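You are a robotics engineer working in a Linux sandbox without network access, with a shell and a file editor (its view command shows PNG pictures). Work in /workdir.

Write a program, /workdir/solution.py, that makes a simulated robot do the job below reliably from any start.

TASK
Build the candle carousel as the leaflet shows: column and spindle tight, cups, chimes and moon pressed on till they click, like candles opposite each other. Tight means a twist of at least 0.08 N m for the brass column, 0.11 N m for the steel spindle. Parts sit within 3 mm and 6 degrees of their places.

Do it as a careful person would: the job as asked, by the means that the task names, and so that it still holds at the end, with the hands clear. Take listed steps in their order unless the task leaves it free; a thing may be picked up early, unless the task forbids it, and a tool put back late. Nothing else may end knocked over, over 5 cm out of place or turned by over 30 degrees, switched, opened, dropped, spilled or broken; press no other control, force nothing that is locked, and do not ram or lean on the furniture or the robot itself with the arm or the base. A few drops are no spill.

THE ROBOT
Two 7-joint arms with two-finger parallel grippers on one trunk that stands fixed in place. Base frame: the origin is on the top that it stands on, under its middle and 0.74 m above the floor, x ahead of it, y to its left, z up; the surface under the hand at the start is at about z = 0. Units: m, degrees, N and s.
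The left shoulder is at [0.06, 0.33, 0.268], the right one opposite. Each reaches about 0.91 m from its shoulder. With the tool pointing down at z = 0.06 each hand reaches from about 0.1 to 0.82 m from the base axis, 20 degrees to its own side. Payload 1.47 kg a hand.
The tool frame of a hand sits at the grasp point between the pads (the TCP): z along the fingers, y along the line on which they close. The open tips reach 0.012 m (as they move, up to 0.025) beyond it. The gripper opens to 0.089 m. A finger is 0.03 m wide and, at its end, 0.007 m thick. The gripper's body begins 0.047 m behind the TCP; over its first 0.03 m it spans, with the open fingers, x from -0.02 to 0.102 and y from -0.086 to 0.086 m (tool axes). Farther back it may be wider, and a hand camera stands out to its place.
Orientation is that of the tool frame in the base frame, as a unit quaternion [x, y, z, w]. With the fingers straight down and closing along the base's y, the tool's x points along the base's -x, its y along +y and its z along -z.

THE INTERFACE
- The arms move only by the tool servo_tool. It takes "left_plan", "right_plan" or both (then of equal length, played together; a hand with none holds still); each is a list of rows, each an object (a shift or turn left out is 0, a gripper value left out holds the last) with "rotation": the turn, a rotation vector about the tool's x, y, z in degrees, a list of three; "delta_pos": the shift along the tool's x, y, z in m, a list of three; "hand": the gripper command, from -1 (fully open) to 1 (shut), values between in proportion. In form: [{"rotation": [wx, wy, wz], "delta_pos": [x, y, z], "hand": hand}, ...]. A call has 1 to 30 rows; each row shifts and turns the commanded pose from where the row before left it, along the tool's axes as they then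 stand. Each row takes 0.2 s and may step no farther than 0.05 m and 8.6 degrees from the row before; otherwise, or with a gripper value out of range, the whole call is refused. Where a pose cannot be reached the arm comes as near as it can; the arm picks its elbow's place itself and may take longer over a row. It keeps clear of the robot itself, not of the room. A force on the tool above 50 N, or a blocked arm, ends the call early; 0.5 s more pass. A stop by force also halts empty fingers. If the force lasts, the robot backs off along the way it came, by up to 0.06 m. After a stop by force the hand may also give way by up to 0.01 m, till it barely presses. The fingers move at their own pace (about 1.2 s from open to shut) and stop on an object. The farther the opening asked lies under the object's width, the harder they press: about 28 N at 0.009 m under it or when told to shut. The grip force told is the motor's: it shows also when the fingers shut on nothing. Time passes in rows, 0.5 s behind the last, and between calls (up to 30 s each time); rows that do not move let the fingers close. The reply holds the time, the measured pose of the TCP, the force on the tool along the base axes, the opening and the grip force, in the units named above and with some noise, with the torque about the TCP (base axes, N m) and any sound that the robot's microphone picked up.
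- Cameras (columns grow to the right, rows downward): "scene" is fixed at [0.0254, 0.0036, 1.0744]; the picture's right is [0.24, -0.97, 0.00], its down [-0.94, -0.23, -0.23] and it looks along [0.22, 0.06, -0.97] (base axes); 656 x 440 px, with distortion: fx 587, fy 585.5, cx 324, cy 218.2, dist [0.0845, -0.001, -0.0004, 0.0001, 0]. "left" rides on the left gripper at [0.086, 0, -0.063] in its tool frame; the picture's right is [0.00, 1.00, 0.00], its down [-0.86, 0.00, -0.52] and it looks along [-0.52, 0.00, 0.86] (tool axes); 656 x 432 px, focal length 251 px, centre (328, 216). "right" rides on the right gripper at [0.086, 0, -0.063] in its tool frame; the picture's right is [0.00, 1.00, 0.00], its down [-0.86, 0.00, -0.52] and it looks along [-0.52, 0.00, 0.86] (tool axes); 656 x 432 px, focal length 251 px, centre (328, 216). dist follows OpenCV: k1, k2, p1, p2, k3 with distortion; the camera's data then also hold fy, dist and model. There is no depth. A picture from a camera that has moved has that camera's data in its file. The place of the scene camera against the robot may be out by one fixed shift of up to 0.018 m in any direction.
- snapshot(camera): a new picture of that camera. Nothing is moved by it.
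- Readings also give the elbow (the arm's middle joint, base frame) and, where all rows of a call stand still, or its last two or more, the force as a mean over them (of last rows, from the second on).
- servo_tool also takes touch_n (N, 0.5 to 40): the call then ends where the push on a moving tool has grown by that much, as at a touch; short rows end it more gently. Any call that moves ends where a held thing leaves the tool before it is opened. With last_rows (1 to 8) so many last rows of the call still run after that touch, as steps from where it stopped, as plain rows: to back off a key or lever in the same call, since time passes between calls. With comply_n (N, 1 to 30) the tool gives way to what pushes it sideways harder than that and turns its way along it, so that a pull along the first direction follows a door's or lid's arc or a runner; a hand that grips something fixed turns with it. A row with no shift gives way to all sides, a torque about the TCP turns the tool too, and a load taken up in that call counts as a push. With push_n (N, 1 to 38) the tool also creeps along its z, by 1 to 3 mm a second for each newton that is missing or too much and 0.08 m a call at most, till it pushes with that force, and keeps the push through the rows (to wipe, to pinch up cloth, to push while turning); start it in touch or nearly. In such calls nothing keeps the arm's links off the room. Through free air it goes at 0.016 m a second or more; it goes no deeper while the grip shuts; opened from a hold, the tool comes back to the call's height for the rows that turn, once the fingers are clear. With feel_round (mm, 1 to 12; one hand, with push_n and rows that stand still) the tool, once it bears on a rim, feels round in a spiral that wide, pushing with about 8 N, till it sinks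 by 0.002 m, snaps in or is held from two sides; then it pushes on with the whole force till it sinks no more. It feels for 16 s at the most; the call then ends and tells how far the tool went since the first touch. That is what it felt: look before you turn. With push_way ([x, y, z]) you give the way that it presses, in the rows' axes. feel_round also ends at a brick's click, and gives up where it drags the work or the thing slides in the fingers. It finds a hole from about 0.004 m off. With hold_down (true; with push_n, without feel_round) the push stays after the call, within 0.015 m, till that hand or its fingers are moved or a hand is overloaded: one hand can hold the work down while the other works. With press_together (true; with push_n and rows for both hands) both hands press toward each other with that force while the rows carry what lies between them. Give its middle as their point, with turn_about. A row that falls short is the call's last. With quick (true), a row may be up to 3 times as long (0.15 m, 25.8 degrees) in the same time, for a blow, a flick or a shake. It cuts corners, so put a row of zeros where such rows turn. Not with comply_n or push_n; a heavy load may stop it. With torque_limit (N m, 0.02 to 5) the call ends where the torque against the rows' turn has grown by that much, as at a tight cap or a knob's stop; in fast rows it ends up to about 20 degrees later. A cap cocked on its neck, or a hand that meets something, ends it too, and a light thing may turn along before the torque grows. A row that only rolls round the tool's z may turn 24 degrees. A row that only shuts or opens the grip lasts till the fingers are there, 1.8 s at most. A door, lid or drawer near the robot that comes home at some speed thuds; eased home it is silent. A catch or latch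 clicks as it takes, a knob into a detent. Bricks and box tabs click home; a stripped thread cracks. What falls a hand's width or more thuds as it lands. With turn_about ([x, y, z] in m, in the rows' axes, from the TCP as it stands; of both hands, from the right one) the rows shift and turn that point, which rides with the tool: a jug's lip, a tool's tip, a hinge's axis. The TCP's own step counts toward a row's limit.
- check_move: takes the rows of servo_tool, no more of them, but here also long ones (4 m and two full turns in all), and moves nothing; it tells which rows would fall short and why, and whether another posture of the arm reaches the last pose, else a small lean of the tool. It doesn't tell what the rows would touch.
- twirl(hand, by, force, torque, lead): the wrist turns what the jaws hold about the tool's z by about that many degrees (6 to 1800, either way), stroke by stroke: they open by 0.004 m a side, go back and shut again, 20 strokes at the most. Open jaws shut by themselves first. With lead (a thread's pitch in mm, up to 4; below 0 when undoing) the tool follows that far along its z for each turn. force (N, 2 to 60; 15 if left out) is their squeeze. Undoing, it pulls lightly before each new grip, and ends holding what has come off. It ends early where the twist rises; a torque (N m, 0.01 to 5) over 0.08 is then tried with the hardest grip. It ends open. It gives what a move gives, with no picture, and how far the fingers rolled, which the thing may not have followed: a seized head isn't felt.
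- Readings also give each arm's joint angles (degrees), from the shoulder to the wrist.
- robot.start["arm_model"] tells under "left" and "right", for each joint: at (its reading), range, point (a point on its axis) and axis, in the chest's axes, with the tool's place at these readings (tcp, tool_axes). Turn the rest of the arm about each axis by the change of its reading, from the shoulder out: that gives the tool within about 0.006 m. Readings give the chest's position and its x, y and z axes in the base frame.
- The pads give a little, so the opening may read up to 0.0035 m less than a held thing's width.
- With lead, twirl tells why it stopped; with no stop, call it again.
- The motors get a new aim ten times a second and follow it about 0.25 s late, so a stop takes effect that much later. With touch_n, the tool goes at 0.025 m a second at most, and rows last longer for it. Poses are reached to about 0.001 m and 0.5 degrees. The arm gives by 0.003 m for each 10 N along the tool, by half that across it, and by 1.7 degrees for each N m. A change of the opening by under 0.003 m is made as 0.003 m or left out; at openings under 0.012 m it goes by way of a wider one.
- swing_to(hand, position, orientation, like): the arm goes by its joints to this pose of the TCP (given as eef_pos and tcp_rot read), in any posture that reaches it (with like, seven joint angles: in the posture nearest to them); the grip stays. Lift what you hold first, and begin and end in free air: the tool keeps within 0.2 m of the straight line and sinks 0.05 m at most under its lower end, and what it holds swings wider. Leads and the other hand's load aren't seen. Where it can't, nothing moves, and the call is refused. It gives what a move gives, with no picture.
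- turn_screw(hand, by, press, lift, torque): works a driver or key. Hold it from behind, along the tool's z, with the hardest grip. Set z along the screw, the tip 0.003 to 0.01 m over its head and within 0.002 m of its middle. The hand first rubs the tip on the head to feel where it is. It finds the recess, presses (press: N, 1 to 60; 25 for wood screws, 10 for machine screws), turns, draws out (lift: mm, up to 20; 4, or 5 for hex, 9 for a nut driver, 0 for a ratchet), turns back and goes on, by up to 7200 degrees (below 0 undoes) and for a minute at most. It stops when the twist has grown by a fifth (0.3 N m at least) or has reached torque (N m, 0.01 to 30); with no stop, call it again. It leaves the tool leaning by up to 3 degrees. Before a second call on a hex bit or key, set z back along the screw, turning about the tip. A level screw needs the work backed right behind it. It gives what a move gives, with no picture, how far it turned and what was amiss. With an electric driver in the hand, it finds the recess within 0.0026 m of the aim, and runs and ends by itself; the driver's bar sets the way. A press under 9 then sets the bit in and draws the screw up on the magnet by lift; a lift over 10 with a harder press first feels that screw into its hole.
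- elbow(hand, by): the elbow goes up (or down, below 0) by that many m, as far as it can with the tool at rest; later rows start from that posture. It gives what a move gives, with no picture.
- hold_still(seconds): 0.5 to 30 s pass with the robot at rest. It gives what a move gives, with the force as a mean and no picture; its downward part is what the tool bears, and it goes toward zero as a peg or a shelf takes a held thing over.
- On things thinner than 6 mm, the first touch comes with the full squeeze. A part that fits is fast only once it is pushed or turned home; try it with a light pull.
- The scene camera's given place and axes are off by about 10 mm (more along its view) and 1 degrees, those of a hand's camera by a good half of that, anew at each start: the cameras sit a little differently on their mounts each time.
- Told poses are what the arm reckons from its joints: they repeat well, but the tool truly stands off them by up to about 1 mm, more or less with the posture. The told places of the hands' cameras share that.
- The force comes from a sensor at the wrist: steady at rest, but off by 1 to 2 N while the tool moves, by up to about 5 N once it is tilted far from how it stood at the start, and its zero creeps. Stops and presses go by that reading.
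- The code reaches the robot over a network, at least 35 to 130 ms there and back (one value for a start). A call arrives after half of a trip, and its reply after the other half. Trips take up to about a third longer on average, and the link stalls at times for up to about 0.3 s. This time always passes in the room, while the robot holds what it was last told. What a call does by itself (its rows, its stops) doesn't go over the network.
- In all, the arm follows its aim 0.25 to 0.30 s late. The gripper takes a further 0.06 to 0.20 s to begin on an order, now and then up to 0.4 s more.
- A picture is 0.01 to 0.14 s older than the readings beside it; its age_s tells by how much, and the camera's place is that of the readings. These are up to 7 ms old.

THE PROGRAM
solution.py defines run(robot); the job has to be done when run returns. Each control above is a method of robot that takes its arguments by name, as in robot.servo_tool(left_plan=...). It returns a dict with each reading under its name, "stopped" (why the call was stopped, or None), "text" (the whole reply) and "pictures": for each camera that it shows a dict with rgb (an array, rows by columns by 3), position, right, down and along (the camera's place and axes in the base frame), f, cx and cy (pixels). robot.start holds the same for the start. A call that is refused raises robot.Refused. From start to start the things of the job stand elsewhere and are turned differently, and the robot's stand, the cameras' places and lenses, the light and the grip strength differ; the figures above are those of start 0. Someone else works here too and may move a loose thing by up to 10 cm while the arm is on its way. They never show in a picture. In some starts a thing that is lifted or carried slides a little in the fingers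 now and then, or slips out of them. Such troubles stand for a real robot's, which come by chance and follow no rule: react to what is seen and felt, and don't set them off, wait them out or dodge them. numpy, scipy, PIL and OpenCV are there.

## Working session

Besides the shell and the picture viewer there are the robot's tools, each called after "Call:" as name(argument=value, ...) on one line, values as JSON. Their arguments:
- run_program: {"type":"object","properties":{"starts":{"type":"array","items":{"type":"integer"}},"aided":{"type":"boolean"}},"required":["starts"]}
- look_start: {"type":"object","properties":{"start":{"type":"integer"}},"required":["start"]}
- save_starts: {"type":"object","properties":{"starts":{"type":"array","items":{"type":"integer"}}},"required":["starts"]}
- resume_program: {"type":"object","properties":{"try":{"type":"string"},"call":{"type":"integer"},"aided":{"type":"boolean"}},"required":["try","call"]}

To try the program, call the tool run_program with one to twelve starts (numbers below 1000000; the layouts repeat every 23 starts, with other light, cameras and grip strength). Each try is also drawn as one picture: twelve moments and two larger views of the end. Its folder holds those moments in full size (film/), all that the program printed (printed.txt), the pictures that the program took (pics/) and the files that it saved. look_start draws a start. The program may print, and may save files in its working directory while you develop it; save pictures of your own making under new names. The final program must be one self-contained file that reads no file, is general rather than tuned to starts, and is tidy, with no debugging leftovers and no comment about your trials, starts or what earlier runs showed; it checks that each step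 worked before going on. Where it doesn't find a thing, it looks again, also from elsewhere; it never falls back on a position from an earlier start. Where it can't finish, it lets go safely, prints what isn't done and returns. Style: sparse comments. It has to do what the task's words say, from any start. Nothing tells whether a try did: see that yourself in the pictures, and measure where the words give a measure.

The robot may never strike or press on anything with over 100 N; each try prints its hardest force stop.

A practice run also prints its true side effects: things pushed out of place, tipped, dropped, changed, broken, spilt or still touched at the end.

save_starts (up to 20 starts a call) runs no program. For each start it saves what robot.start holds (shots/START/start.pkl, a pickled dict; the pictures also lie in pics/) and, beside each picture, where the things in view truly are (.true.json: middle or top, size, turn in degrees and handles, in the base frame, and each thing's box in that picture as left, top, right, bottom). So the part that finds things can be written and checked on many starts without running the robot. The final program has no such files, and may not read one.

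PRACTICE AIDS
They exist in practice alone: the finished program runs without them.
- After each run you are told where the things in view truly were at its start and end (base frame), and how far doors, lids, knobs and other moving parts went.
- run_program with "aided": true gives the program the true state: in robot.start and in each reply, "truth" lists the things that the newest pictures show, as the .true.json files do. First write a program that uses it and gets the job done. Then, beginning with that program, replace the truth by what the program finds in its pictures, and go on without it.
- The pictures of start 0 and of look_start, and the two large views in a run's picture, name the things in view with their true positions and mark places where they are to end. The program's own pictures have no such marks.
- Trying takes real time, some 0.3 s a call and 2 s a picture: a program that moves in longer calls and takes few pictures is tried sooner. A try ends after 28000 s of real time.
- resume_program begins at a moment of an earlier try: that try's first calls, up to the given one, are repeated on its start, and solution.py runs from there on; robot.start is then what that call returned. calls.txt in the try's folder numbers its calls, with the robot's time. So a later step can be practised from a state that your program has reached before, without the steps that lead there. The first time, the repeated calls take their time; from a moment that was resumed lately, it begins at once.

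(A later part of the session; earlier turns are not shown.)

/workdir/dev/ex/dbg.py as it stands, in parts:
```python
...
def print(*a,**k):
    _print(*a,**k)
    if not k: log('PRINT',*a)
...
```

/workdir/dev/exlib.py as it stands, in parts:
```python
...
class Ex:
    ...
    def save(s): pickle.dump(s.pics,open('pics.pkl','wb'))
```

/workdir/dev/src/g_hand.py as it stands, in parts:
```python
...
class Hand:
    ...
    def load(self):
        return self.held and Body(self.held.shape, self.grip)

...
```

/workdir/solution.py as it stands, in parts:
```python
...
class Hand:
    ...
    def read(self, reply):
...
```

Call:
run_program(starts=[200,201,202,203,204,205,206,207,208,209,210,211], aided=false)

```text
start 200: the program ran to its end; ended at 1510 s after 1011 calls; force stops 0; side effects: none; picture: runs/044_start200/film.png
truly, at the start (base frame, m): carousel base middle [0.353, 0.087, 0.013], turned -102.0 degrees; white spell candle middle [0.268, 0.433, 0.054], turned -90.0 degrees; purple spell candle middle [0.338, 0.433, 0.054], turned -90.0 degrees; white spell candle middle [0.408, 0.434, 0.054], turned -90.0 degrees; bell bar middle [0.178, -0.112, 0.028], turned -159.0 degrees; rotor hub middle [0.333, -0.073, 0.024], turned -71.0 degrees; rotor vane middle [0.028, -0.177, 0.01], turned 86.0 degrees; rotor vane middle [0.186, -0.311, 0.019], turned 139.0 degrees; rotor vane middle [0.31, -0.273, 0.02], turned -90.0 degrees; rotor vane middle [0.368, -0.273, 0.02], turned -90.0 degrees; rotor vane middle [0.426, -0.273, 0.02], turned -90.0 degrees; candle cup middle [0.198, 0.358, 0.032], turned -90.0 degrees; candle cup middle [0.268, 0.358, 0.032], turned -90.0 degrees; candle cup middle [0.338, 0.358, 0.032], turned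 -90.0 degrees; candle cup middle [0.408, 0.359, 0.032], turned -90.0 degrees; brass column middle [0.373, 0.279, 0.058], turned -90.0 degrees
truly, at the end (base frame, m): carousel base middle [0.353, 0.087, 0.013], turned -102.0 degrees; purple spell candle middle [0.304, 0.055, 0.077], turned 130.0 degrees; white spell candle middle [0.321, 0.135, 0.077], turned -118.0 degrees; purple spell candle middle [0.402, 0.118, 0.077], turned -9.0 degrees; white spell candle middle [0.385, 0.038, 0.077], turned 164.0 degrees; bell bar middle [0.353, 0.087, 0.099], turned 168.0 degrees; rotor hub middle [0.353, 0.087, 0.175], turned -79.0 degrees; rotor vane middle [0.389, 0.126, 0.176], turned 47.0 degrees; rotor vane middle [0.327, 0.133, 0.179], turned 119.0 degrees; rotor vane middle [0.347, 0.034, 0.177], turned -97.0 degrees; rotor vane middle [0.401, 0.064, 0.176], turned -25.0 degrees; rotor vane middle [0.301, 0.076, 0.179], turned -169.0 degrees; candle cup middle [0.304, 0.055, 0.028], turned 142.0 degrees; candle cup middle [0.401, 0.118, 0.028], turned -163.0 degrees; candle cup middle [0.384, 0.038, 0.028], turned -173.0 degrees; candle cup middle [0.321, 0.135, 0.028], turned -171.0 degrees
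The carousel is built.

start 201: the program ran to its end; ended at 1642 s after 1061 calls; force stops 0; side effects: none; picture: runs/044_start201/film.png
truly, at the start (base frame, m): carousel base middle [0.362, -0.086, 0.013], turned -86.0 degrees; purple spell candle middle [0.255, 0.266, 0.054], turned -90.0 degrees; white spell candle middle [0.325, 0.266, 0.054], turned -90.0 degrees; purple spell candle middle [0.395, 0.266, 0.054], turned -90.0 degrees; white spell candle middle [0.465, 0.266, 0.054], turned -90.0 degrees; bell bar middle [0.173, -0.276, 0.01], turned 58.0 degrees; rotor hub middle [0.47, -0.222, 0.027], turned 14.0 degrees; rotor vane middle [0.233, -0.393, 0.014], turned 16.0 degrees; rotor vane middle [0.104, -0.465, 0.01], turned -5.0 degrees; rotor vane middle [0.487, -0.345, 0.014], turned -174.0 degrees; rotor vane middle [0.418, -0.423, 0.02], turned -90.0 degrees; rotor vane middle [0.476, -0.423, 0.02], turned -90.0 degrees; candle cup middle [0.255, 0.191, 0.032], turned -90.0 degrees; candle cup middle [0.325, 0.191, 0.032], turned -90.0 degrees; candle cup middle [0.395, 0.191, 0.032], turned -90.0 degrees; candle cup middle [0.465, 0.191, 0.032], turned -90.0 degrees
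truly, at the end (base frame, m): carousel base middle [0.362, -0.086, 0.013], turned -86.0 degrees; purple spell candle middle [0.401, -0.042, 0.077], turned 8.0 degrees; white spell candle middle [0.406, -0.124, 0.077], turned -156.0 degrees; purple spell candle middle [0.324, -0.13, 0.077], turned -52.0 degrees; white spell candle middle [0.318, -0.047, 0.077], turned -63.0 degrees; bell bar middle [0.362, -0.086, 0.099], turned 3.0 degrees; rotor hub middle [0.362, -0.086, 0.175], turned 16.0 degrees; rotor vane middle [0.32, -0.053, 0.178], turned 142.0 degrees; rotor vane middle [0.318, -0.116, 0.178], turned -146.0 degrees; rotor vane middle [0.377, -0.137, 0.177], turned -74.0 degrees; rotor vane middle [0.38, -0.036, 0.177], turned 70.0 degrees; rotor vane middle [0.415, -0.087, 0.177], turned -2.0 degrees; candle cup middle [0.4, -0.042, 0.028], turned -21.0 degrees; candle cup middle [0.324, -0.129, 0.028], turned -57.0 degrees; candle cup middle [0.405, -0.124, 0.028], turned -138.0 degrees; candle cup middle [0.318, -0.048, 0.028], turned -124.0 degrees
Trouble: the cup slipped out of the fingers.
Trouble: the left hand was stopped: stopped (left hand): the held thing left the tool; the commanded pose is now the measured one.
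The carousel is built.

start 202: the program ran to its end; ended at 1471 s after 974 calls; force stops 0; side effects: none; picture: runs/044_start202/film.png
truly, at the start (base frame, m): carousel base middle [0.37, 0.069, 0.013], turned 29.0 degrees; white spell candle middle [0.31, 0.42, 0.054], turned -86.0 degrees; purple spell candle middle [0.379, 0.425, 0.054], turned -86.0 degrees; white spell candle middle [0.449, 0.429, 0.054], turned -86.0 degrees; bell bar middle [0.25, -0.149, 0.028], turned -90.0 degrees; rotor hub middle [0.419, -0.169, 0.035], turned 60.0 degrees; rotor vane middle [0.295, -0.318, 0.014], turned 49.0 degrees; rotor vane middle [0.134, -0.192, 0.01], turned 30.0 degrees; rotor vane middle [0.36, -0.273, 0.02], turned -90.0 degrees; rotor vane middle [0.418, -0.273, 0.02], turned -90.0 degrees; rotor vane middle [0.476, -0.273, 0.02], turned -90.0 degrees; candle cup middle [0.244, 0.341, 0.032], turned -86.0 degrees; candle cup middle [0.314, 0.345, 0.032], turned -86.0 degrees; candle cup middle [0.384, 0.35, 0.032], turned -86.0 degrees; candle cup middle [0.454, 0.354, 0.032], turned -86.0 degrees; brass column middle [0.424, 0.272, 0.058], turned -86.0 degrees
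truly, at the end (base frame, m): carousel base middle [0.369, 0.069, 0.013], turned 29.0 degrees; purple spell candle middle [0.314, 0.085, 0.077], turned 179.0 degrees; white spell candle middle [0.354, 0.013, 0.077], turned -163.0 degrees; purple spell candle middle [0.425, 0.053, 0.077], turned -31.0 degrees; white spell candle middle [0.386, 0.125, 0.077], turned -10.0 degrees; bell bar middle [0.369, 0.069, 0.099], turned -61.0 degrees; rotor hub middle [0.37, 0.069, 0.175], turned 55.0 degrees; rotor vane middle [0.413, 0.101, 0.177], turned 37.0 degrees; rotor vane middle [0.354, 0.018, 0.178], turned -107.0 degrees; rotor vane middle [0.353, 0.12, 0.178], turned 109.0 degrees; rotor vane middle [0.413, 0.038, 0.177], turned -35.0 degrees; rotor vane middle [0.317, 0.068, 0.178], turned -179.0 degrees; candle cup middle [0.385, 0.125, 0.028], turned 17.0 degrees; candle cup middle [0.425, 0.053, 0.028], turned -156.0 degrees; candle cup middle [0.354, 0.013, 0.028], turned -34.0 degrees; candle cup middle [0.314, 0.085, 0.028], turned -175.0 degrees
The carousel is built.

start 203: the program ran to its end; ended at 1481 s after 993 calls; force stops 0; side effects: none; picture: runs/044_start203/film.png
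truly, at the start (base frame, m): carousel base middle [0.303, -0.001, 0.013], turned 117.0 degrees; purple spell candle middle [0.254, 0.372, 0.054], turned -91.0 degrees; white spell candle middle [0.324, 0.37, 0.054], turned -91.0 degrees; purple spell candle middle [0.394, 0.368, 0.054], turned -91.0 degrees; white spell candle middle [0.464, 0.367, 0.054], turned -91.0 degrees; bell bar middle [0.168, -0.223, 0.01], turned 41.0 degrees; rotor hub middle [0.474, -0.203, 0.035], turned 7.0 degrees; rotor vane middle [0.208, -0.362, 0.014], turned -10.0 degrees; rotor vane middle [0.302, -0.323, 0.02], turned -90.0 degrees; rotor vane middle [0.36, -0.323, 0.02], turned -90.0 degrees; rotor vane middle [0.418, -0.323, 0.02], turned -90.0 degrees; rotor vane middle [0.52, -0.374, 0.006], turned 43.0 degrees; candle cup middle [0.252, 0.297, 0.032], turned -91.0 degrees; candle cup middle [0.322, 0.295, 0.032], turned -91.0 degrees; candle cup middle [0.392, 0.293, 0.032], turned -91.0 degrees; candle cup middle [0.462, 0.292, 0.032], turned -91.0 degrees
truly, at the end (base frame, m): carousel base middle [0.303, -0.001, 0.013], turned 117.0 degrees; purple spell candle middle [0.321, 0.054, 0.077], turned -6.0 degrees; white spell candle middle [0.358, -0.019, 0.077], turned 179.0 degrees; purple spell candle middle [0.285, -0.056, 0.077], turned -10.0 degrees; white spell candle middle [0.248, 0.017, 0.077], turned -148.0 degrees; bell bar middle [0.303, -0.001, 0.099], turned 27.0 degrees; rotor hub middle [0.303, -0.001, 0.175], turned 13.0 degrees; rotor vane middle [0.316, -0.053, 0.177], turned -77.0 degrees; rotor vane middle [0.357, -0.006, 0.176], turned -5.0 degrees; rotor vane middle [0.263, 0.034, 0.178], turned 139.0 degrees; rotor vane middle [0.258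, -0.029, 0.179], turned -149.0 degrees; rotor vane middle [0.324, 0.048, 0.177], turned 67.0 degrees; candle cup middle [0.321, 0.054, 0.028], turned 146.0 degrees; candle cup middle [0.248, 0.017, 0.028], turned 133.0 degrees; candle cup middle [0.285, -0.056, 0.028], turned 115.0 degrees; candle cup middle [0.358, -0.019, 0.028], turned -31.0 degrees
Trouble: the vane has to be laid down anew.
The carousel is built.

start 204: the program ran to its end; ended at 1656 s after 1098 calls; force stops 0; side effects: none; picture: runs/044_start204/film.png
truly, at the start (base frame, m): carousel base middle [0.339, -0.151, 0.013], turned 79.0 degrees; purple spell candle middle [0.254, 0.213, 0.054], turned -91.0 degrees; white spell candle middle [0.324, 0.211, 0.054], turned -91.0 degrees; purple spell candle middle [0.394, 0.21, 0.054], turned -91.0 degrees; white spell candle middle [0.464, 0.208, 0.054], turned -91.0 degrees; bell bar middle [0.179, -0.341, 0.01], turned -114.0 degrees; rotor hub middle [0.4, -0.382, 0.035], turned 86.0 degrees; rotor vane middle [0.083, -0.432, 0.01], turned -83.0 degrees; rotor vane middle [0.287, -0.504, 0.018], turned 59.0 degrees; rotor vane middle [0.358, -0.507, 0.018], turned 64.0 degrees; rotor vane middle [0.418, -0.473, 0.02], turned -90.0 degrees; rotor vane middle [0.476, -0.473, 0.02], turned -90.0 degrees; candle cup middle [0.252, 0.138, 0.032], turned -91.0 degrees; candle cup middle [0.322, 0.136, 0.032], turned -91.0 degrees; candle cup middle [0.392, 0.135, 0.032], turned -91.0 degrees; candle cup middle [0.462, 0.133, 0.032], turned -91.0 degrees
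truly, at the end (base frame, m): carousel base middle [0.339, -0.151, 0.013], turned 79.0 degrees; purple spell candle middle [0.306, -0.103, 0.077], turned 167.0 degrees; white spell candle middle [0.291, -0.184, 0.077], turned 168.0 degrees; purple spell candle middle [0.372, -0.199, 0.077], turned -126.0 degrees; white spell candle middle [0.387, -0.118, 0.077], turned 12.0 degrees; bell bar middle [0.339, -0.15, 0.099], turned -101.0 degrees; rotor hub middle [0.339, -0.151, 0.175], turned 107.0 degrees; rotor vane middle [0.39, -0.135, 0.178], turned 17.0 degrees; rotor vane middle [0.34, -0.098, 0.178], turned 89.0 degrees; rotor vane middle [0.307, -0.193, 0.177], turned -127.0 degrees; rotor vane middle [0.289, -0.134, 0.178], turned 161.0 degrees; rotor vane middle [0.37, -0.195, 0.177], turned -55.0 degrees; candle cup middle [0.372, -0.199, 0.028], turned -50.0 degrees; candle cup middle [0.387, -0.118, 0.028], turned 9.0 degrees; candle cup middle [0.291, -0.183, 0.028], turned -179.0 degrees; candle cup middle [0.306, -0.103, 0.028], turned 179.0 degrees
Trouble: the bar has to be laid down anew.
Trouble: the chime isn't where it was.
The carousel is built.

start 205: the program ran to its end; ended at 1678 s after 1082 calls; force stops 0; side effects: none; picture: runs/044_start205/film.png
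truly, at the start (base frame, m): carousel base middle [0.357, 0.057, 0.013], turned 175.0 degrees; purple spell candle middle [0.201, 0.413, 0.054], turned -90.0 degrees; white spell candle middle [0.271, 0.414, 0.054], turned -90.0 degrees; purple spell candle middle [0.341, 0.414, 0.054], turned -90.0 degrees; white spell candle middle [0.411, 0.414, 0.054], turned -90.0 degrees; bell bar middle [0.119, -0.129, 0.01], turned -29.0 degrees; rotor hub middle [0.355, -0.134, 0.035], turned -90.0 degrees; rotor vane middle [0.017, -0.185, 0.01], turned 168.0 degrees; rotor vane middle [0.11, -0.181, 0.01], turned 167.0 degrees; rotor vane middle [0.31, -0.273, 0.02], turned -90.0 degrees; rotor vane middle [0.368, -0.273, 0.02], turned -90.0 degrees; rotor vane middle [0.426, -0.273, 0.02], turned -90.0 degrees; candle cup middle [0.201, 0.338, 0.032], turned -90.0 degrees; candle cup middle [0.271, 0.339, 0.032], turned -90.0 degrees; candle cup middle [0.341, 0.339, 0.032], turned -90.0 degrees; candle cup middle [0.411, 0.339, 0.032], turned -90.0 degrees
truly, at the end (base frame, m): carousel base middle [0.357, 0.058, 0.013], turned 175.0 degrees; purple spell candle middle [0.313, 0.02, 0.077], turned 138.0 degrees; white spell candle middle [0.395, 0.013, 0.077], turned -162.0 degrees; purple spell candle middle [0.401, 0.095, 0.077], turned 2.0 degrees; white spell candle middle [0.32, 0.102, 0.077], turned -131.0 degrees; bell bar middle [0.357, 0.058, 0.099], turned -5.0 degrees; rotor hub middle [0.357, 0.058, 0.175], turned -95.0 degrees; rotor vane middle [0.337, 0.008, 0.176], turned -113.0 degrees; rotor vane middle [0.403, 0.085, 0.178], turned 31.0 degrees; rotor vane middle [0.304, 0.062, 0.178], turned 175.0 degrees; rotor vane middle [0.346, 0.109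, 0.179], turned 103.0 degrees; rotor vane middle [0.397, 0.022, 0.176], turned -41.0 degrees; candle cup middle [0.313, 0.02, 0.028], turned 153.0 degrees; candle cup middle [0.401, 0.095, 0.028], turned -27.0 degrees; candle cup middle [0.394, 0.013, 0.028], turned -58.0 degrees; candle cup middle [0.32, 0.102, 0.028], turned -25.0 degrees
Trouble: the cup didn't click.
The carousel is built.

start 206: the program ran to its end; ended at 1554 s after 999 calls; force stops 0; side effects: none; picture: runs/044_start206/film.png
truly, at the start (base frame, m): carousel base middle [0.329, 0.043, 0.013], turned 178.0 degrees; purple spell candle middle [0.255, 0.366, 0.054], turned -90.0 degrees; white spell candle middle [0.325, 0.366, 0.054], turned -90.0 degrees; purple spell candle middle [0.395, 0.366, 0.054], turned -90.0 degrees; white spell candle middle [0.465, 0.366, 0.054], turned -90.0 degrees; bell bar middle [0.194, -0.137, 0.021], turned 132.0 degrees; rotor hub middle [0.452, -0.146, 0.035], turned 123.0 degrees; rotor vane middle [0.221, -0.297, 0.014], turned -50.0 degrees; rotor vane middle [0.302, -0.323, 0.02], turned -90.0 degrees; rotor vane middle [0.36, -0.323, 0.02], turned -90.0 degrees; rotor vane middle [0.418, -0.323, 0.02], turned -90.0 degrees; rotor vane middle [0.476, -0.323, 0.02], turned -90.0 degrees; candle cup middle [0.255, 0.291, 0.032], turned -90.0 degrees; candle cup middle [0.325, 0.291, 0.032], turned -90.0 degrees; candle cup middle [0.395, 0.291, 0.032], turned -90.0 degrees; candle cup middle [0.465, 0.291, 0.032], turned -90.0 degrees
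truly, at the end (base frame, m): carousel base middle [0.329, 0.044, 0.013], turned 178.0 degrees; purple spell candle middle [0.287, 0.004, 0.077], turned -163.0 degrees; white spell candle middle [0.289, 0.087, 0.077], turned -127.0 degrees; purple spell candle middle [0.371, 0.083, 0.077], turned -51.0 degrees; white spell candle middle [0.368, 0.002, 0.077], turned 153.0 degrees; bell bar middle [0.329, 0.044, 0.099], turned 179.0 degrees; rotor hub middle [0.329, 0.044, 0.175], turned 142.0 degrees; rotor vane middle [0.379, 0.026, 0.177], turned -20.0 degrees; rotor vane middle [0.278, 0.029, 0.178], turned -164.0 degrees; rotor vane middle [0.299, 0.088, 0.178], turned 124.0 degrees; rotor vane middle [0.327, -0.009, 0.177], turned -92.0 degrees; rotor vane middle [0.361, 0.086, 0.177], turned 52.0 degrees; candle cup middle [0.371, 0.084, 0.028], turned -83.0 degrees; candle cup middle [0.369, 0.002, 0.028], turned -103.0 degrees; candle cup middle [0.289, 0.086, 0.028], turned -22.0 degrees; candle cup middle [0.287, 0.004, 0.028], turned 159.0 degrees
Trouble: the bar slipped out of the fingers.
The carousel is built.

start 207: the program ran to its end; ended at 1599 s after 1075 calls; force stops 0; side effects: none; picture: runs/044_start207/film.png
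truly, at the start (base frame, m): carousel base middle [0.259, 0.071, 0.013], turned -34.0 degrees; white spell candle middle [0.275, 0.416, 0.054], turned -90.0 degrees; purple spell candle middle [0.345, 0.416, 0.054], turned -90.0 degrees; white spell candle middle [0.415, 0.416, 0.054], turned -90.0 degrees; bell bar middle [0.172, -0.118, 0.028], turned 103.0 degrees; rotor hub middle [0.359, -0.094, 0.035], turned -27.0 degrees; rotor vane middle [0.071, -0.189, 0.01], turned -135.0 degrees; rotor vane middle [0.252, -0.273, 0.02], turned -90.0 degrees; rotor vane middle [0.31, -0.273, 0.02], turned -90.0 degrees; rotor vane middle [0.368, -0.273, 0.02], turned -90.0 degrees; rotor vane middle [0.468, -0.305, 0.01], turned -113.0 degrees; candle cup middle [0.205, 0.341, 0.032], turned -90.0 degrees; candle cup middle [0.275, 0.341, 0.032], turned -90.0 degrees; candle cup middle [0.345, 0.341, 0.032], turned -90.0 degrees; candle cup middle [0.415, 0.341, 0.032], turned -90.0 degrees; brass column middle [0.38, 0.261, 0.058], turned -90.0 degrees
truly, at the end (base frame, m): carousel base middle [0.259, 0.071, 0.013], turned -34.0 degrees; purple spell candle middle [0.27, 0.014, 0.077], turned -163.0 degrees; white spell candle middle [0.202, 0.06, 0.077], turned 176.0 degrees; purple spell candle middle [0.248, 0.128, 0.077], turned 173.0 degrees; white spell candle middle [0.316, 0.082, 0.077], turned -7.0 degrees; bell bar middle [0.259, 0.071, 0.099], turned 56.0 degrees; rotor hub middle [0.259, 0.071, 0.175], turned -17.0 degrees; rotor vane middle [0.302, 0.103, 0.175], turned 37.0 degrees; rotor vane middle [0.206, 0.07, 0.18], turned -179.0 degrees; rotor vane middle [0.303, 0.041, 0.176], turned -35.0 degrees; rotor vane middle [0.244, 0.02, 0.179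], turned -107.0 degrees; rotor vane middle [0.242, 0.122, 0.177], turned 109.0 degrees; candle cup middle [0.27, 0.014, 0.028], turned -145.0 degrees; candle cup middle [0.316, 0.082, 0.028], turned -165.0 degrees; candle cup middle [0.247, 0.128, 0.028], turned 139.0 degrees; candle cup middle [0.202, 0.06, 0.028], turned 151.0 degrees
Trouble: the vane has to be laid down anew.
The carousel is built.

start 208: the program ran to its end; ended at 1483 s after 991 calls; force stops 0; side effects: none; picture: runs/044_start208/film.png
truly, at the start (base frame, m): carousel base middle [0.294, 0.037, 0.013], turned 124.0 degrees; purple spell candle middle [0.249, 0.358, 0.054], turned -88.0 degrees; white spell candle middle [0.319, 0.36, 0.054], turned -88.0 degrees; purple spell candle middle [0.389, 0.363, 0.054], turned -88.0 degrees; white spell candle middle [0.459, 0.365, 0.054], turned -88.0 degrees; bell bar middle [0.16, -0.207, 0.01], turned -54.0 degrees; rotor hub middle [0.425, -0.169, 0.035], turned -96.0 degrees; rotor vane middle [0.196, -0.359, 0.014], turned -49.0 degrees; rotor vane middle [0.302, -0.323, 0.02], turned -90.0 degrees; rotor vane middle [0.36, -0.323, 0.02], turned -90.0 degrees; rotor vane middle [0.465, -0.387, 0.01], turned 167.0 degrees; rotor vane middle [0.477, -0.229, 0.018], turned 180.0 degrees; candle cup middle [0.251, 0.283, 0.032], turned -88.0 degrees; candle cup middle [0.321, 0.285, 0.032], turned -88.0 degrees; candle cup middle [0.391, 0.288, 0.032], turned -88.0 degrees; candle cup middle [0.461, 0.29, 0.032], turned -88.0 degrees
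truly, at the end (base frame, m): carousel base middle [0.294, 0.037, 0.013], turned 124.0 degrees; purple spell candle middle [0.283, -0.02, 0.077], turned 178.0 degrees; white spell candle middle [0.351, 0.025, 0.077], turned -119.0 degrees; purple spell candle middle [0.306, 0.094, 0.077], turned -66.0 degrees; white spell candle middle [0.237, 0.048, 0.077], turned 140.0 degrees; bell bar middle [0.294, 0.037, 0.099], turned 33.0 degrees; rotor hub middle [0.294, 0.037, 0.175], turned -67.0 degrees; rotor vane middle [0.346, 0.026, 0.178], turned -13.0 degrees; rotor vane middle [0.299, -0.016, 0.179], turned -85.0 degrees; rotor vane middle [0.245, 0.017, 0.178], turned -157.0 degrees; rotor vane middle [0.321, 0.083, 0.177], turned 59.0 degrees; rotor vane middle [0.259, 0.078, 0.176], turned 131.0 degrees; candle cup middle [0.282, -0.02, 0.028], turned -8.0 degrees; candle cup middle [0.351, 0.026, 0.028], turned -63.0 degrees; candle cup middle [0.237, 0.049, 0.028], turned 126.0 degrees; candle cup middle [0.305, 0.094, 0.028], turned -1.0 degrees
Trouble: the vane has to be laid down anew.
The carousel is built.

start 209: the program ran to its end; ended at 1713 s after 1123 calls; force stops 0; side effects: none; picture: runs/044_start209/film.png
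truly, at the start (base frame, m): carousel base middle [0.335, -0.08, 0.013], turned 13.0 degrees; purple spell candle middle [0.244, 0.282, 0.054], turned -87.0 degrees; white spell candle middle [0.314, 0.285, 0.054], turned -87.0 degrees; purple spell candle middle [0.384, 0.289, 0.054], turned -87.0 degrees; white spell candle middle [0.454, 0.292, 0.054], turned -87.0 degrees; bell bar middle [0.197, -0.24, 0.01], turned 64.0 degrees; rotor hub middle [0.402, -0.253, 0.035], turned 66.0 degrees; rotor vane middle [0.302, -0.423, 0.02], turned -90.0 degrees; rotor vane middle [0.36, -0.423, 0.02], turned -90.0 degrees; rotor vane middle [0.418, -0.423, 0.02], turned -90.0 degrees; rotor vane middle [0.476, -0.423, 0.02], turned -90.0 degrees; candle cup middle [0.248, 0.207, 0.032], turned -87.0 degrees; candle cup middle [0.318, 0.21, 0.032], turned -87.0 degrees; candle cup middle [0.388, 0.214, 0.032], turned -87.0 degrees; candle cup middle [0.458, 0.217, 0.032], turned -87.0 degrees; brass column middle [0.427, 0.136, 0.058], turned -87.0 degrees
truly, at the end (base frame, m): carousel base middle [0.335, -0.08, 0.013], turned 13.0 degrees; purple spell candle middle [0.305, -0.129, 0.077], turned -142.0 degrees; white spell candle middle [0.385, -0.111, 0.077], turned -90.0 degrees; purple spell candle middle [0.366, -0.031, 0.077], turned -111.0 degrees; white spell candle middle [0.286, -0.05, 0.077], turned 8.0 degrees; bell bar middle [0.335, -0.08, 0.099], turned 11.0 degrees; rotor hub middle [0.335, -0.08, 0.175], turned 81.0 degrees; rotor vane middle [0.359, -0.033, 0.177], turned 63.0 degrees; rotor vane middle [0.344, -0.133, 0.177], turned -81.0 degrees; rotor vane middle [0.298, -0.042, 0.178], turned 135.0 degrees; rotor vane middle [0.288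, -0.104, 0.178], turned -153.0 degrees; rotor vane middle [0.388, -0.089, 0.176], turned -9.0 degrees; candle cup middle [0.304, -0.129, 0.028], turned -42.0 degrees; candle cup middle [0.365, -0.031, 0.028], turned -19.0 degrees; candle cup middle [0.286, -0.05, 0.028], turned -112.0 degrees; candle cup middle [0.384, -0.111, 0.028], turned 68.0 degrees
Trouble: the chime slipped out of the fingers.
The carousel is built.

start 210: the program ran to its end; ended at 1550 s after 1041 calls; force stops 0; side effects: none; picture: runs/044_start210/film.png
truly, at the start (base frame, m): carousel base middle [0.333, 0.035, 0.013], turned 100.0 degrees; purple spell candle middle [0.255, 0.366, 0.054], turned -90.0 degrees; white spell candle middle [0.325, 0.366, 0.054], turned -90.0 degrees; purple spell candle middle [0.395, 0.366, 0.054], turned -90.0 degrees; white spell candle middle [0.465, 0.366, 0.054], turned -90.0 degrees; bell bar middle [0.172, -0.204, 0.019], turned 149.0 degrees; rotor hub middle [0.416, -0.167, 0.035], turned 170.0 degrees; rotor vane middle [0.171, -0.332, 0.01], turned -139.0 degrees; rotor vane middle [0.3, -0.31, 0.02], turned -90.0 degrees; rotor vane middle [0.358, -0.309, 0.02], turned -90.0 degrees; rotor vane middle [0.416, -0.308, 0.02], turned -89.0 degrees; rotor vane middle [0.498, -0.32, 0.014], turned 127.0 degrees; candle cup middle [0.255, 0.291, 0.032], turned -90.0 degrees; candle cup middle [0.325, 0.291, 0.032], turned -90.0 degrees; candle cup middle [0.395, 0.291, 0.032], turned -90.0 degrees; candle cup middle [0.465, 0.291, 0.032], turned -90.0 degrees
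truly, at the end (base frame, m): carousel base middle [0.333, 0.036, 0.013], turned 100.0 degrees; purple spell candle middle [0.3, -0.012, 0.077], turned 163.0 degrees; white spell candle middle [0.38, 0.002, 0.077], turned -125.0 degrees; purple spell candle middle [0.367, 0.083, 0.077], turned -57.0 degrees; white spell candle middle [0.286, 0.069, 0.077], turned -66.0 degrees; bell bar middle [0.333, 0.036, 0.099], turned -171.0 degrees; rotor hub middle [0.333, 0.036, 0.175], turned 172.0 degrees; rotor vane middle [0.297, -0.003, 0.178], turned -134.0 degrees; rotor vane middle [0.341, 0.088, 0.177], turned 82.0 degrees; rotor vane middle [0.386, 0.045, 0.176], turned 10.0 degrees; rotor vane middle [0.285, 0.059, 0.179], turned 154.0 degrees; rotor vane middle [0.359, -0.011, 0.177], turned -62.0 degrees; candle cup middle [0.366, 0.083, 0.028], turned 99.0 degrees; candle cup middle [0.299, -0.012, 0.028], turned -150.0 degrees; candle cup middle [0.38, 0.002, 0.028], turned 164.0 degrees; candle cup middle [0.285, 0.069, 0.028], turned -11.0 degrees
Trouble: the vane has to be laid down anew.
The carousel is built.

start 211: the program ran to its end; ended at 1614 s after 1061 calls; force stops 0; side effects: none; picture: runs/044_start211/film.png
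truly, at the start (base frame, m): carousel base middle [0.295, 0.047, 0.013], turned 4.0 degrees; purple spell candle middle [0.205, 0.416, 0.054], turned -90.0 degrees; white spell candle middle [0.275, 0.416, 0.054], turned -90.0 degrees; purple spell candle middle [0.345, 0.416, 0.054], turned -90.0 degrees; white spell candle middle [0.415, 0.416, 0.054], turned -90.0 degrees; bell bar middle [0.135, -0.083, 0.02], turned -42.0 degrees; rotor hub middle [0.355, -0.134, 0.035], turned -90.0 degrees; rotor vane middle [0.018, -0.204, 0.01], turned 161.0 degrees; rotor vane middle [0.252, -0.273, 0.02], turned -90.0 degrees; rotor vane middle [0.31, -0.273, 0.02], turned -90.0 degrees; rotor vane middle [0.368, -0.273, 0.02], turned -90.0 degrees; rotor vane middle [0.455, -0.267, 0.014], turned -144.0 degrees; candle cup middle [0.205, 0.341, 0.032], turned -90.0 degrees; candle cup middle [0.275, 0.341, 0.032], turned -90.0 degrees; candle cup middle [0.345, 0.341, 0.032], turned -90.0 degrees; candle cup middle [0.415, 0.341, 0.032], turned -90.0 degrees
truly, at the end (base frame, m): carousel base middle [0.295, 0.047, 0.013], turned 3.0 degrees; purple spell candle middle [0.333, 0.091, 0.077], turned 22.0 degrees; white spell candle middle [0.252, 0.085, 0.077], turned -126.0 degrees; purple spell candle middle [0.257, 0.003, 0.077], turned 164.0 degrees; white spell candle middle [0.339, 0.008, 0.077], turned 21.0 degrees; bell bar middle [0.295, 0.047, 0.099], turned -177.0 degrees; rotor hub middle [0.295, 0.047, 0.175], turned -68.0 degrees; rotor vane middle [0.246, 0.026, 0.178], turned -158.0 degrees; rotor vane middle [0.261, 0.088, 0.178], turned 130.0 degrees; rotor vane middle [0.323, 0.092, 0.178], turned 58.0 degrees; rotor vane middle [0.299,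 -0.006, 0.177], turned -86.0 degrees; rotor vane middle [0.347, 0.034, 0.177], turned -14.0 degrees; candle cup middle [0.256, 0.004, 0.028], turned 164.0 degrees; candle cup middle [0.338, 0.009, 0.028], turned -15.0 degrees; candle cup middle [0.333, 0.09, 0.028], turned -33.0 degrees; candle cup middle [0.251, 0.085, 0.028], turned -51.0 degrees
Trouble: the cup isn't where it was.
The carousel is built.
```

```bash
cd /workdir; cp solution.py dev/keep/solution_044.py; cp -r dev/src dev/keep/src_044; ls runs/044_start200 runs/044_start200/film; python3 -c "
from PIL import Image
import glob
for f in sorted(glob.glob('runs/044_start200/film/*')): print(f, Image.open(f).size)
print(Image.open('runs/044_start200/film.png').size)"
```

```text
runs/044_start200:
calls.txt
film
film.png
pics
printed.txt
solution.py

runs/044_start200/film:
00_0s.png
01_47s.png
02_130s.png
03_181s.png
04_258s.png
05_362s.png
06_558s.png
07_761s.png
08_938s.png
09_1097s.png
10_1351s.png
11_1510s.png
runs/044_start200/film/00_0s.png (640, 400)
runs/044_start200/film/01_47s.png (640, 400)
runs/044_start200/film/02_130s.png (640, 400)
runs/044_start200/film/03_181s.png (640, 400)
runs/044_start200/film/04_258s.png (640, 400)
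runs/044_start200/film/05_362s.png (640, 400)
runs/044_start200/film/06_558s.png (640, 400)
runs/044_start200/film/07_761s.png (640, 400)
runs/044_start200/film/08_938s.png (640, 400)
runs/044_start200/film/09_1097s.png (640, 400)
runs/044_start200/film/10_1351s.png (640, 400)
runs/044_start200/film/11_1510s.png (640, 400)
(1280, 1000)
```

View /workdir/runs/044_start201/film.png

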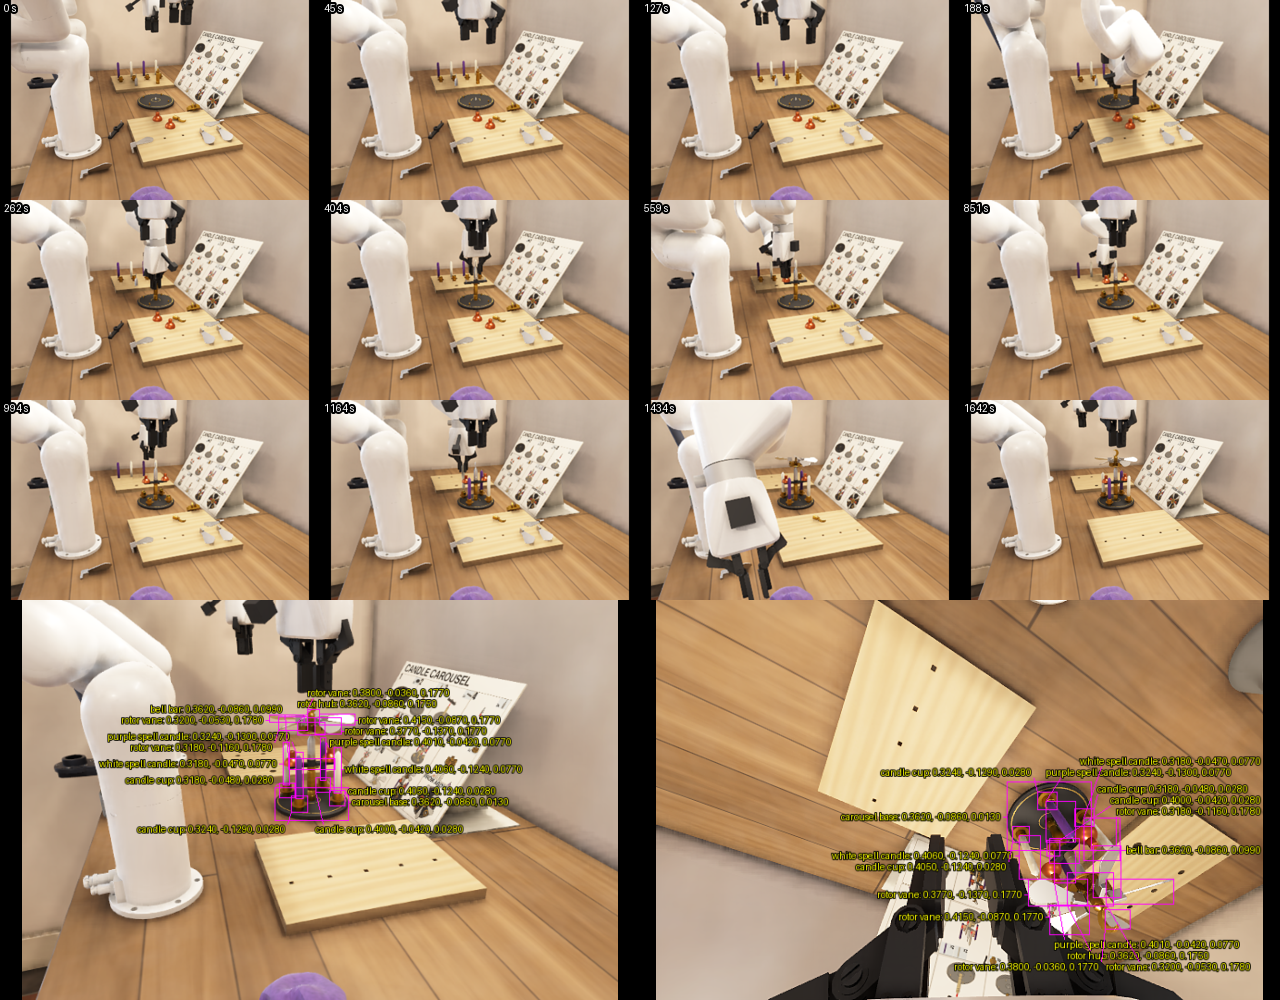

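```bash
cd /workdir; cat > dev/endsheet.py <<'E'
import sys,glob,json,os,re
import numpy as np
from PIL import Image, ImageDraw
run=sys.argv[1]
ds=sorted(glob.glob(f'/workdir/runs/{run}_start*'))
W=Image.new('RGB',(6*260,4*260),'white')
for i,d in enumerate(ds):
    fs=sorted(glob.glob(d+'/pics/*.png'),key=lambda f:int(os.path.basename(f).split('_')[0]))
    fs=[f for f in fs if 'scene' not in f]
    film=sorted(glob.glob(d+'/film/*.png'))[-1]
    # the most slanted of the last three pictures
    def slant(f):
        j=json.load(open(f[:-4]+'.json')); j=j.get('camera',j)
        return j['along'][2]
    best=sorted(fs[-3:],key=slant)[::-1][:2]
    for k,f in enumerate(best):
        im=Image.open(f).convert('RGB')
        j=json.load(open(f[:-4]+'.json')); j=j.get('camera',j)
        c=im.crop((328-130,156-140,328+130,156+120))
        if j['down'][2]>0: c=c.rotate(180)
        ImageDraw.Draw(c).text((3,3),d.split('start')[1],fill='red')
        W.paste(c,(((2*i+k)%6)*260,((2*i+k)//6)*260))
W.save('/tmp/ends.png')
E
cat runs/044_start200/pics/001_left.json | head -c 600; python3 dev/endsheet.py 044
```

```text
{"position": [0.3512, 0.4282, 0.3289], "right": [0.0, 1.0, 0.0003], "down": [0.8569, -0.0002, 0.5155], "along": [0.5155, 0.0002, -0.8569], "f": 251.2, "cx": 328.0, "cy": 216.0, "age_s": 0.035}
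```

View /tmp/ends.png

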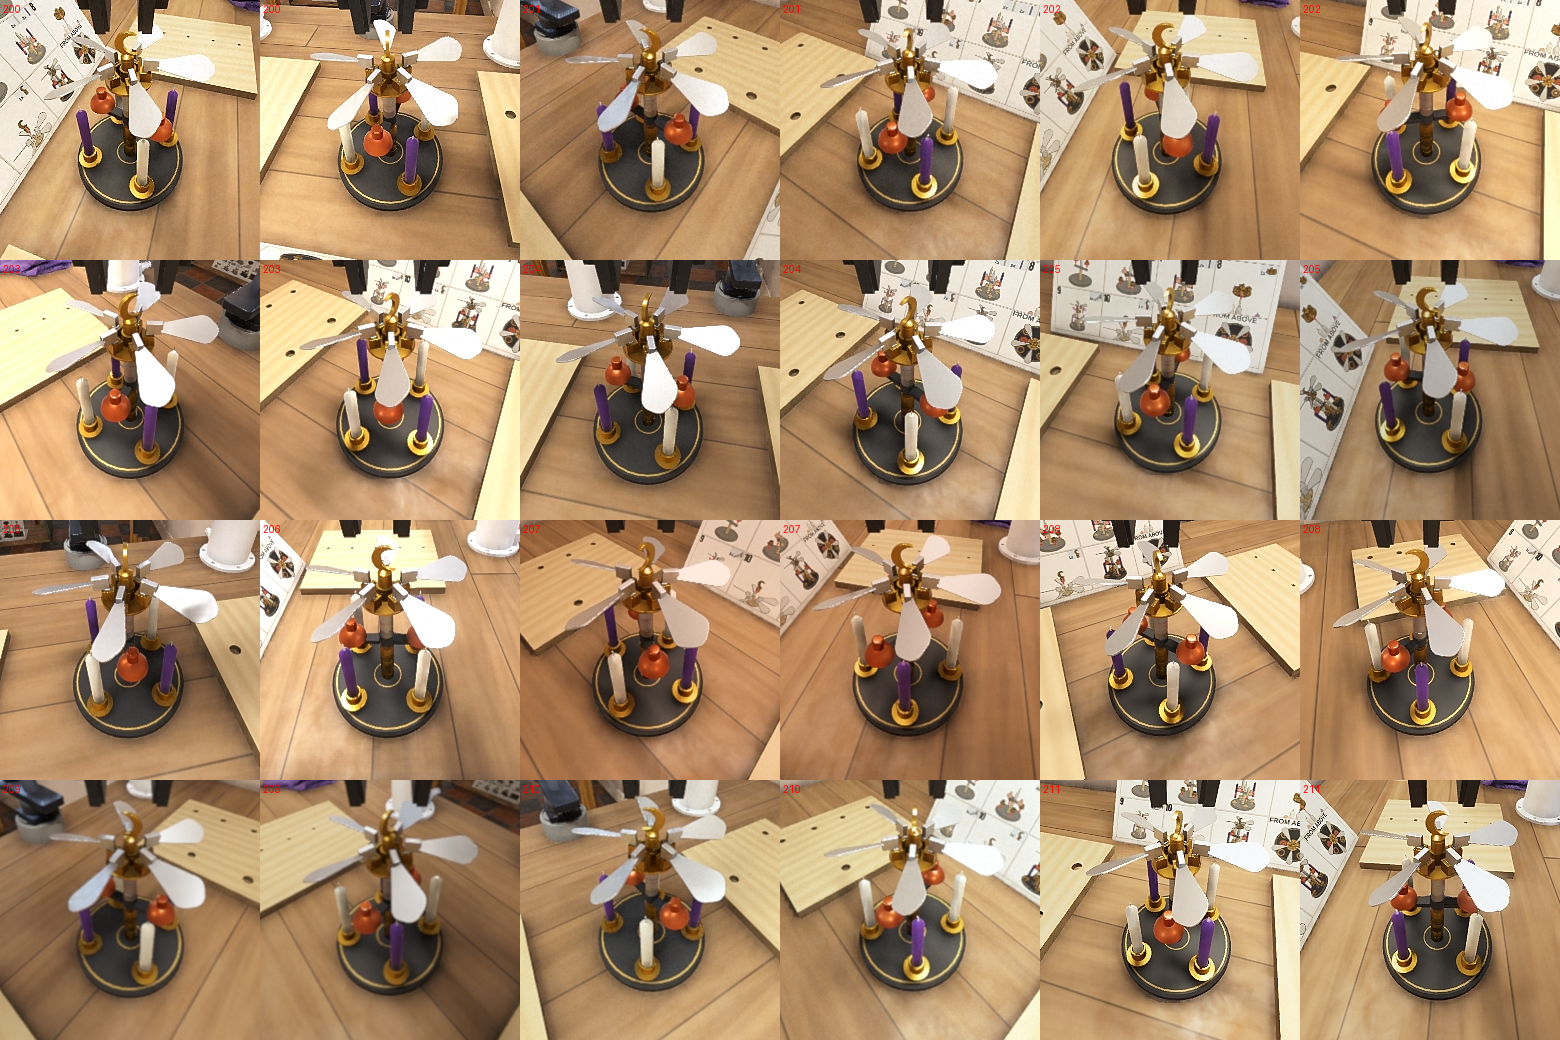

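```bash
cd /workdir; python3 - <<'E'
import ast,re,collections
src=open('solution.py').read(); t=ast.parse(src)
words=collections.Counter(re.findall(r'[A-Za-z_]\w*',src))
for n in ast.walk(t):
    if isinstance(n,(ast.FunctionDef,ast.ClassDef)) and words[n.name]<2 and not n.name.startswith('__'): print('unused def',n.name)
    if isinstance(n,ast.Name) and isinstance(n.ctx,ast.Store) and words[n.id]<2: print('unused name',n.id,n.lineno)
    if isinstance(n,ast.Attribute) and isinstance(n.ctx,ast.Store) and words[n.attr]<2: print('unused attr',n.attr,n.lineno)
for f in ast.walk(t):
    if isinstance(f,ast.FunctionDef):
        loads={n.id for n in ast.walk(f) if isinstance(n,ast.Name) and isinstance(n.ctx,ast.Load)}
        for a in f.args.args:
            if a.arg not in loads and a.arg!='self': print('unused arg',f.name,a.arg)
        for n in ast.walk(f):
            if isinstance(n,ast.Name) and isinstance(n.ctx,ast.Store) and n.id not in loads and n.id!='_': print('unused local',f.name,n.id)
print(max(map(len,src.splitlines())))
E
head -14 solution.py; grep -n "#" solution.py | cut -c1-170; grep -n "print(\|truth\|open(" solution.py
```

```text
129
"""Builds the candle carousel with two arms, guided by the hand cameras."""
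import collections
import copy
import functools
import itertools

import cv2
import numpy as np
from scipy.linalg import block_diag
from scipy.spatial import ConvexHull, cKDTree
from scipy.spatial.transform import Rotation

MM = 0.001
HANDS = ("left", "right")
19:# ---------------------------------------------------------------- geometry
128:# ---------------------------------------------------------------- shapes (sizes in mm)
296:# ---------------------------------------------------------------- the parts and the gripper (sizes in mm)
364:# Each kind of part: what it may look like, how many there are, and its level at the top of a board's hole.
400:# ---------------------------------------------------------------- the arms
402:# Balls round the links of the stretched-out arm, from its shoulder: link, x, y, z, radius.
519:# ---------------------------------------------------------------- pictures and edge fitting
715:                # An outline may look a little wider or narrower than it is, which tells nothing of its distance.
746:# ---------------------------------------------------------------- keeping clear
752:# Where the tool stays on its ways if it can: low, and with a load also over the middle of the table.
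903:        if screwing:  # The wrist comes wound back, since turning a caught spindle backward would loosen the column.
923:# ---------------------------------------------------------------- the hands
1194:# ---------------------------------------------------------------- finding things
1196:# Weights on log red, green and blue by which each material stands out from wood.
1244:                # Metal also shows glints and dark reflections.
1358:# ---------------------------------------------------------------- what is where
1579:# ---------------------------------------------------------------- how parts are held and joined (sizes in mm)
1581:# A part goes on its host at a level, at a radius and at one of the bearings, turned by any multiple of yaw.
1582:# It first meets the host at the height clear over its seat, and has entered once it is lower than mouth.
1598:# Where the fingers can close on a part: the middle, the axis (r for any radius), the width, and how far past
1599:# the middle the tips may reach.
1617:# The grasps in which a part can be fitted: middle, axis and width, the tool's lean, offset and depth, and a cost.
1698:# ---------------------------------------------------------------- choosing grasps, seats and viewpoints
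1852:# ---------------------------------------------------------------- the job
1854:# Where each hand looks to survey its side of the table: x, the distance to its side, and the heading toward the middle.
1857:FIRM = 0.165  # N m, safely over the twist that either thread needs
1891:    # ------------------------------------------------------------ looking
2090:    # ------------------------------------------------------------ fetching
2248:    # ------------------------------------------------------------ fitting
2455:                print(f"Trouble: {trouble}.")
2469:    print(f"Not done: {'; '.join(undone)}." if undone else "The carousel is built.")
```

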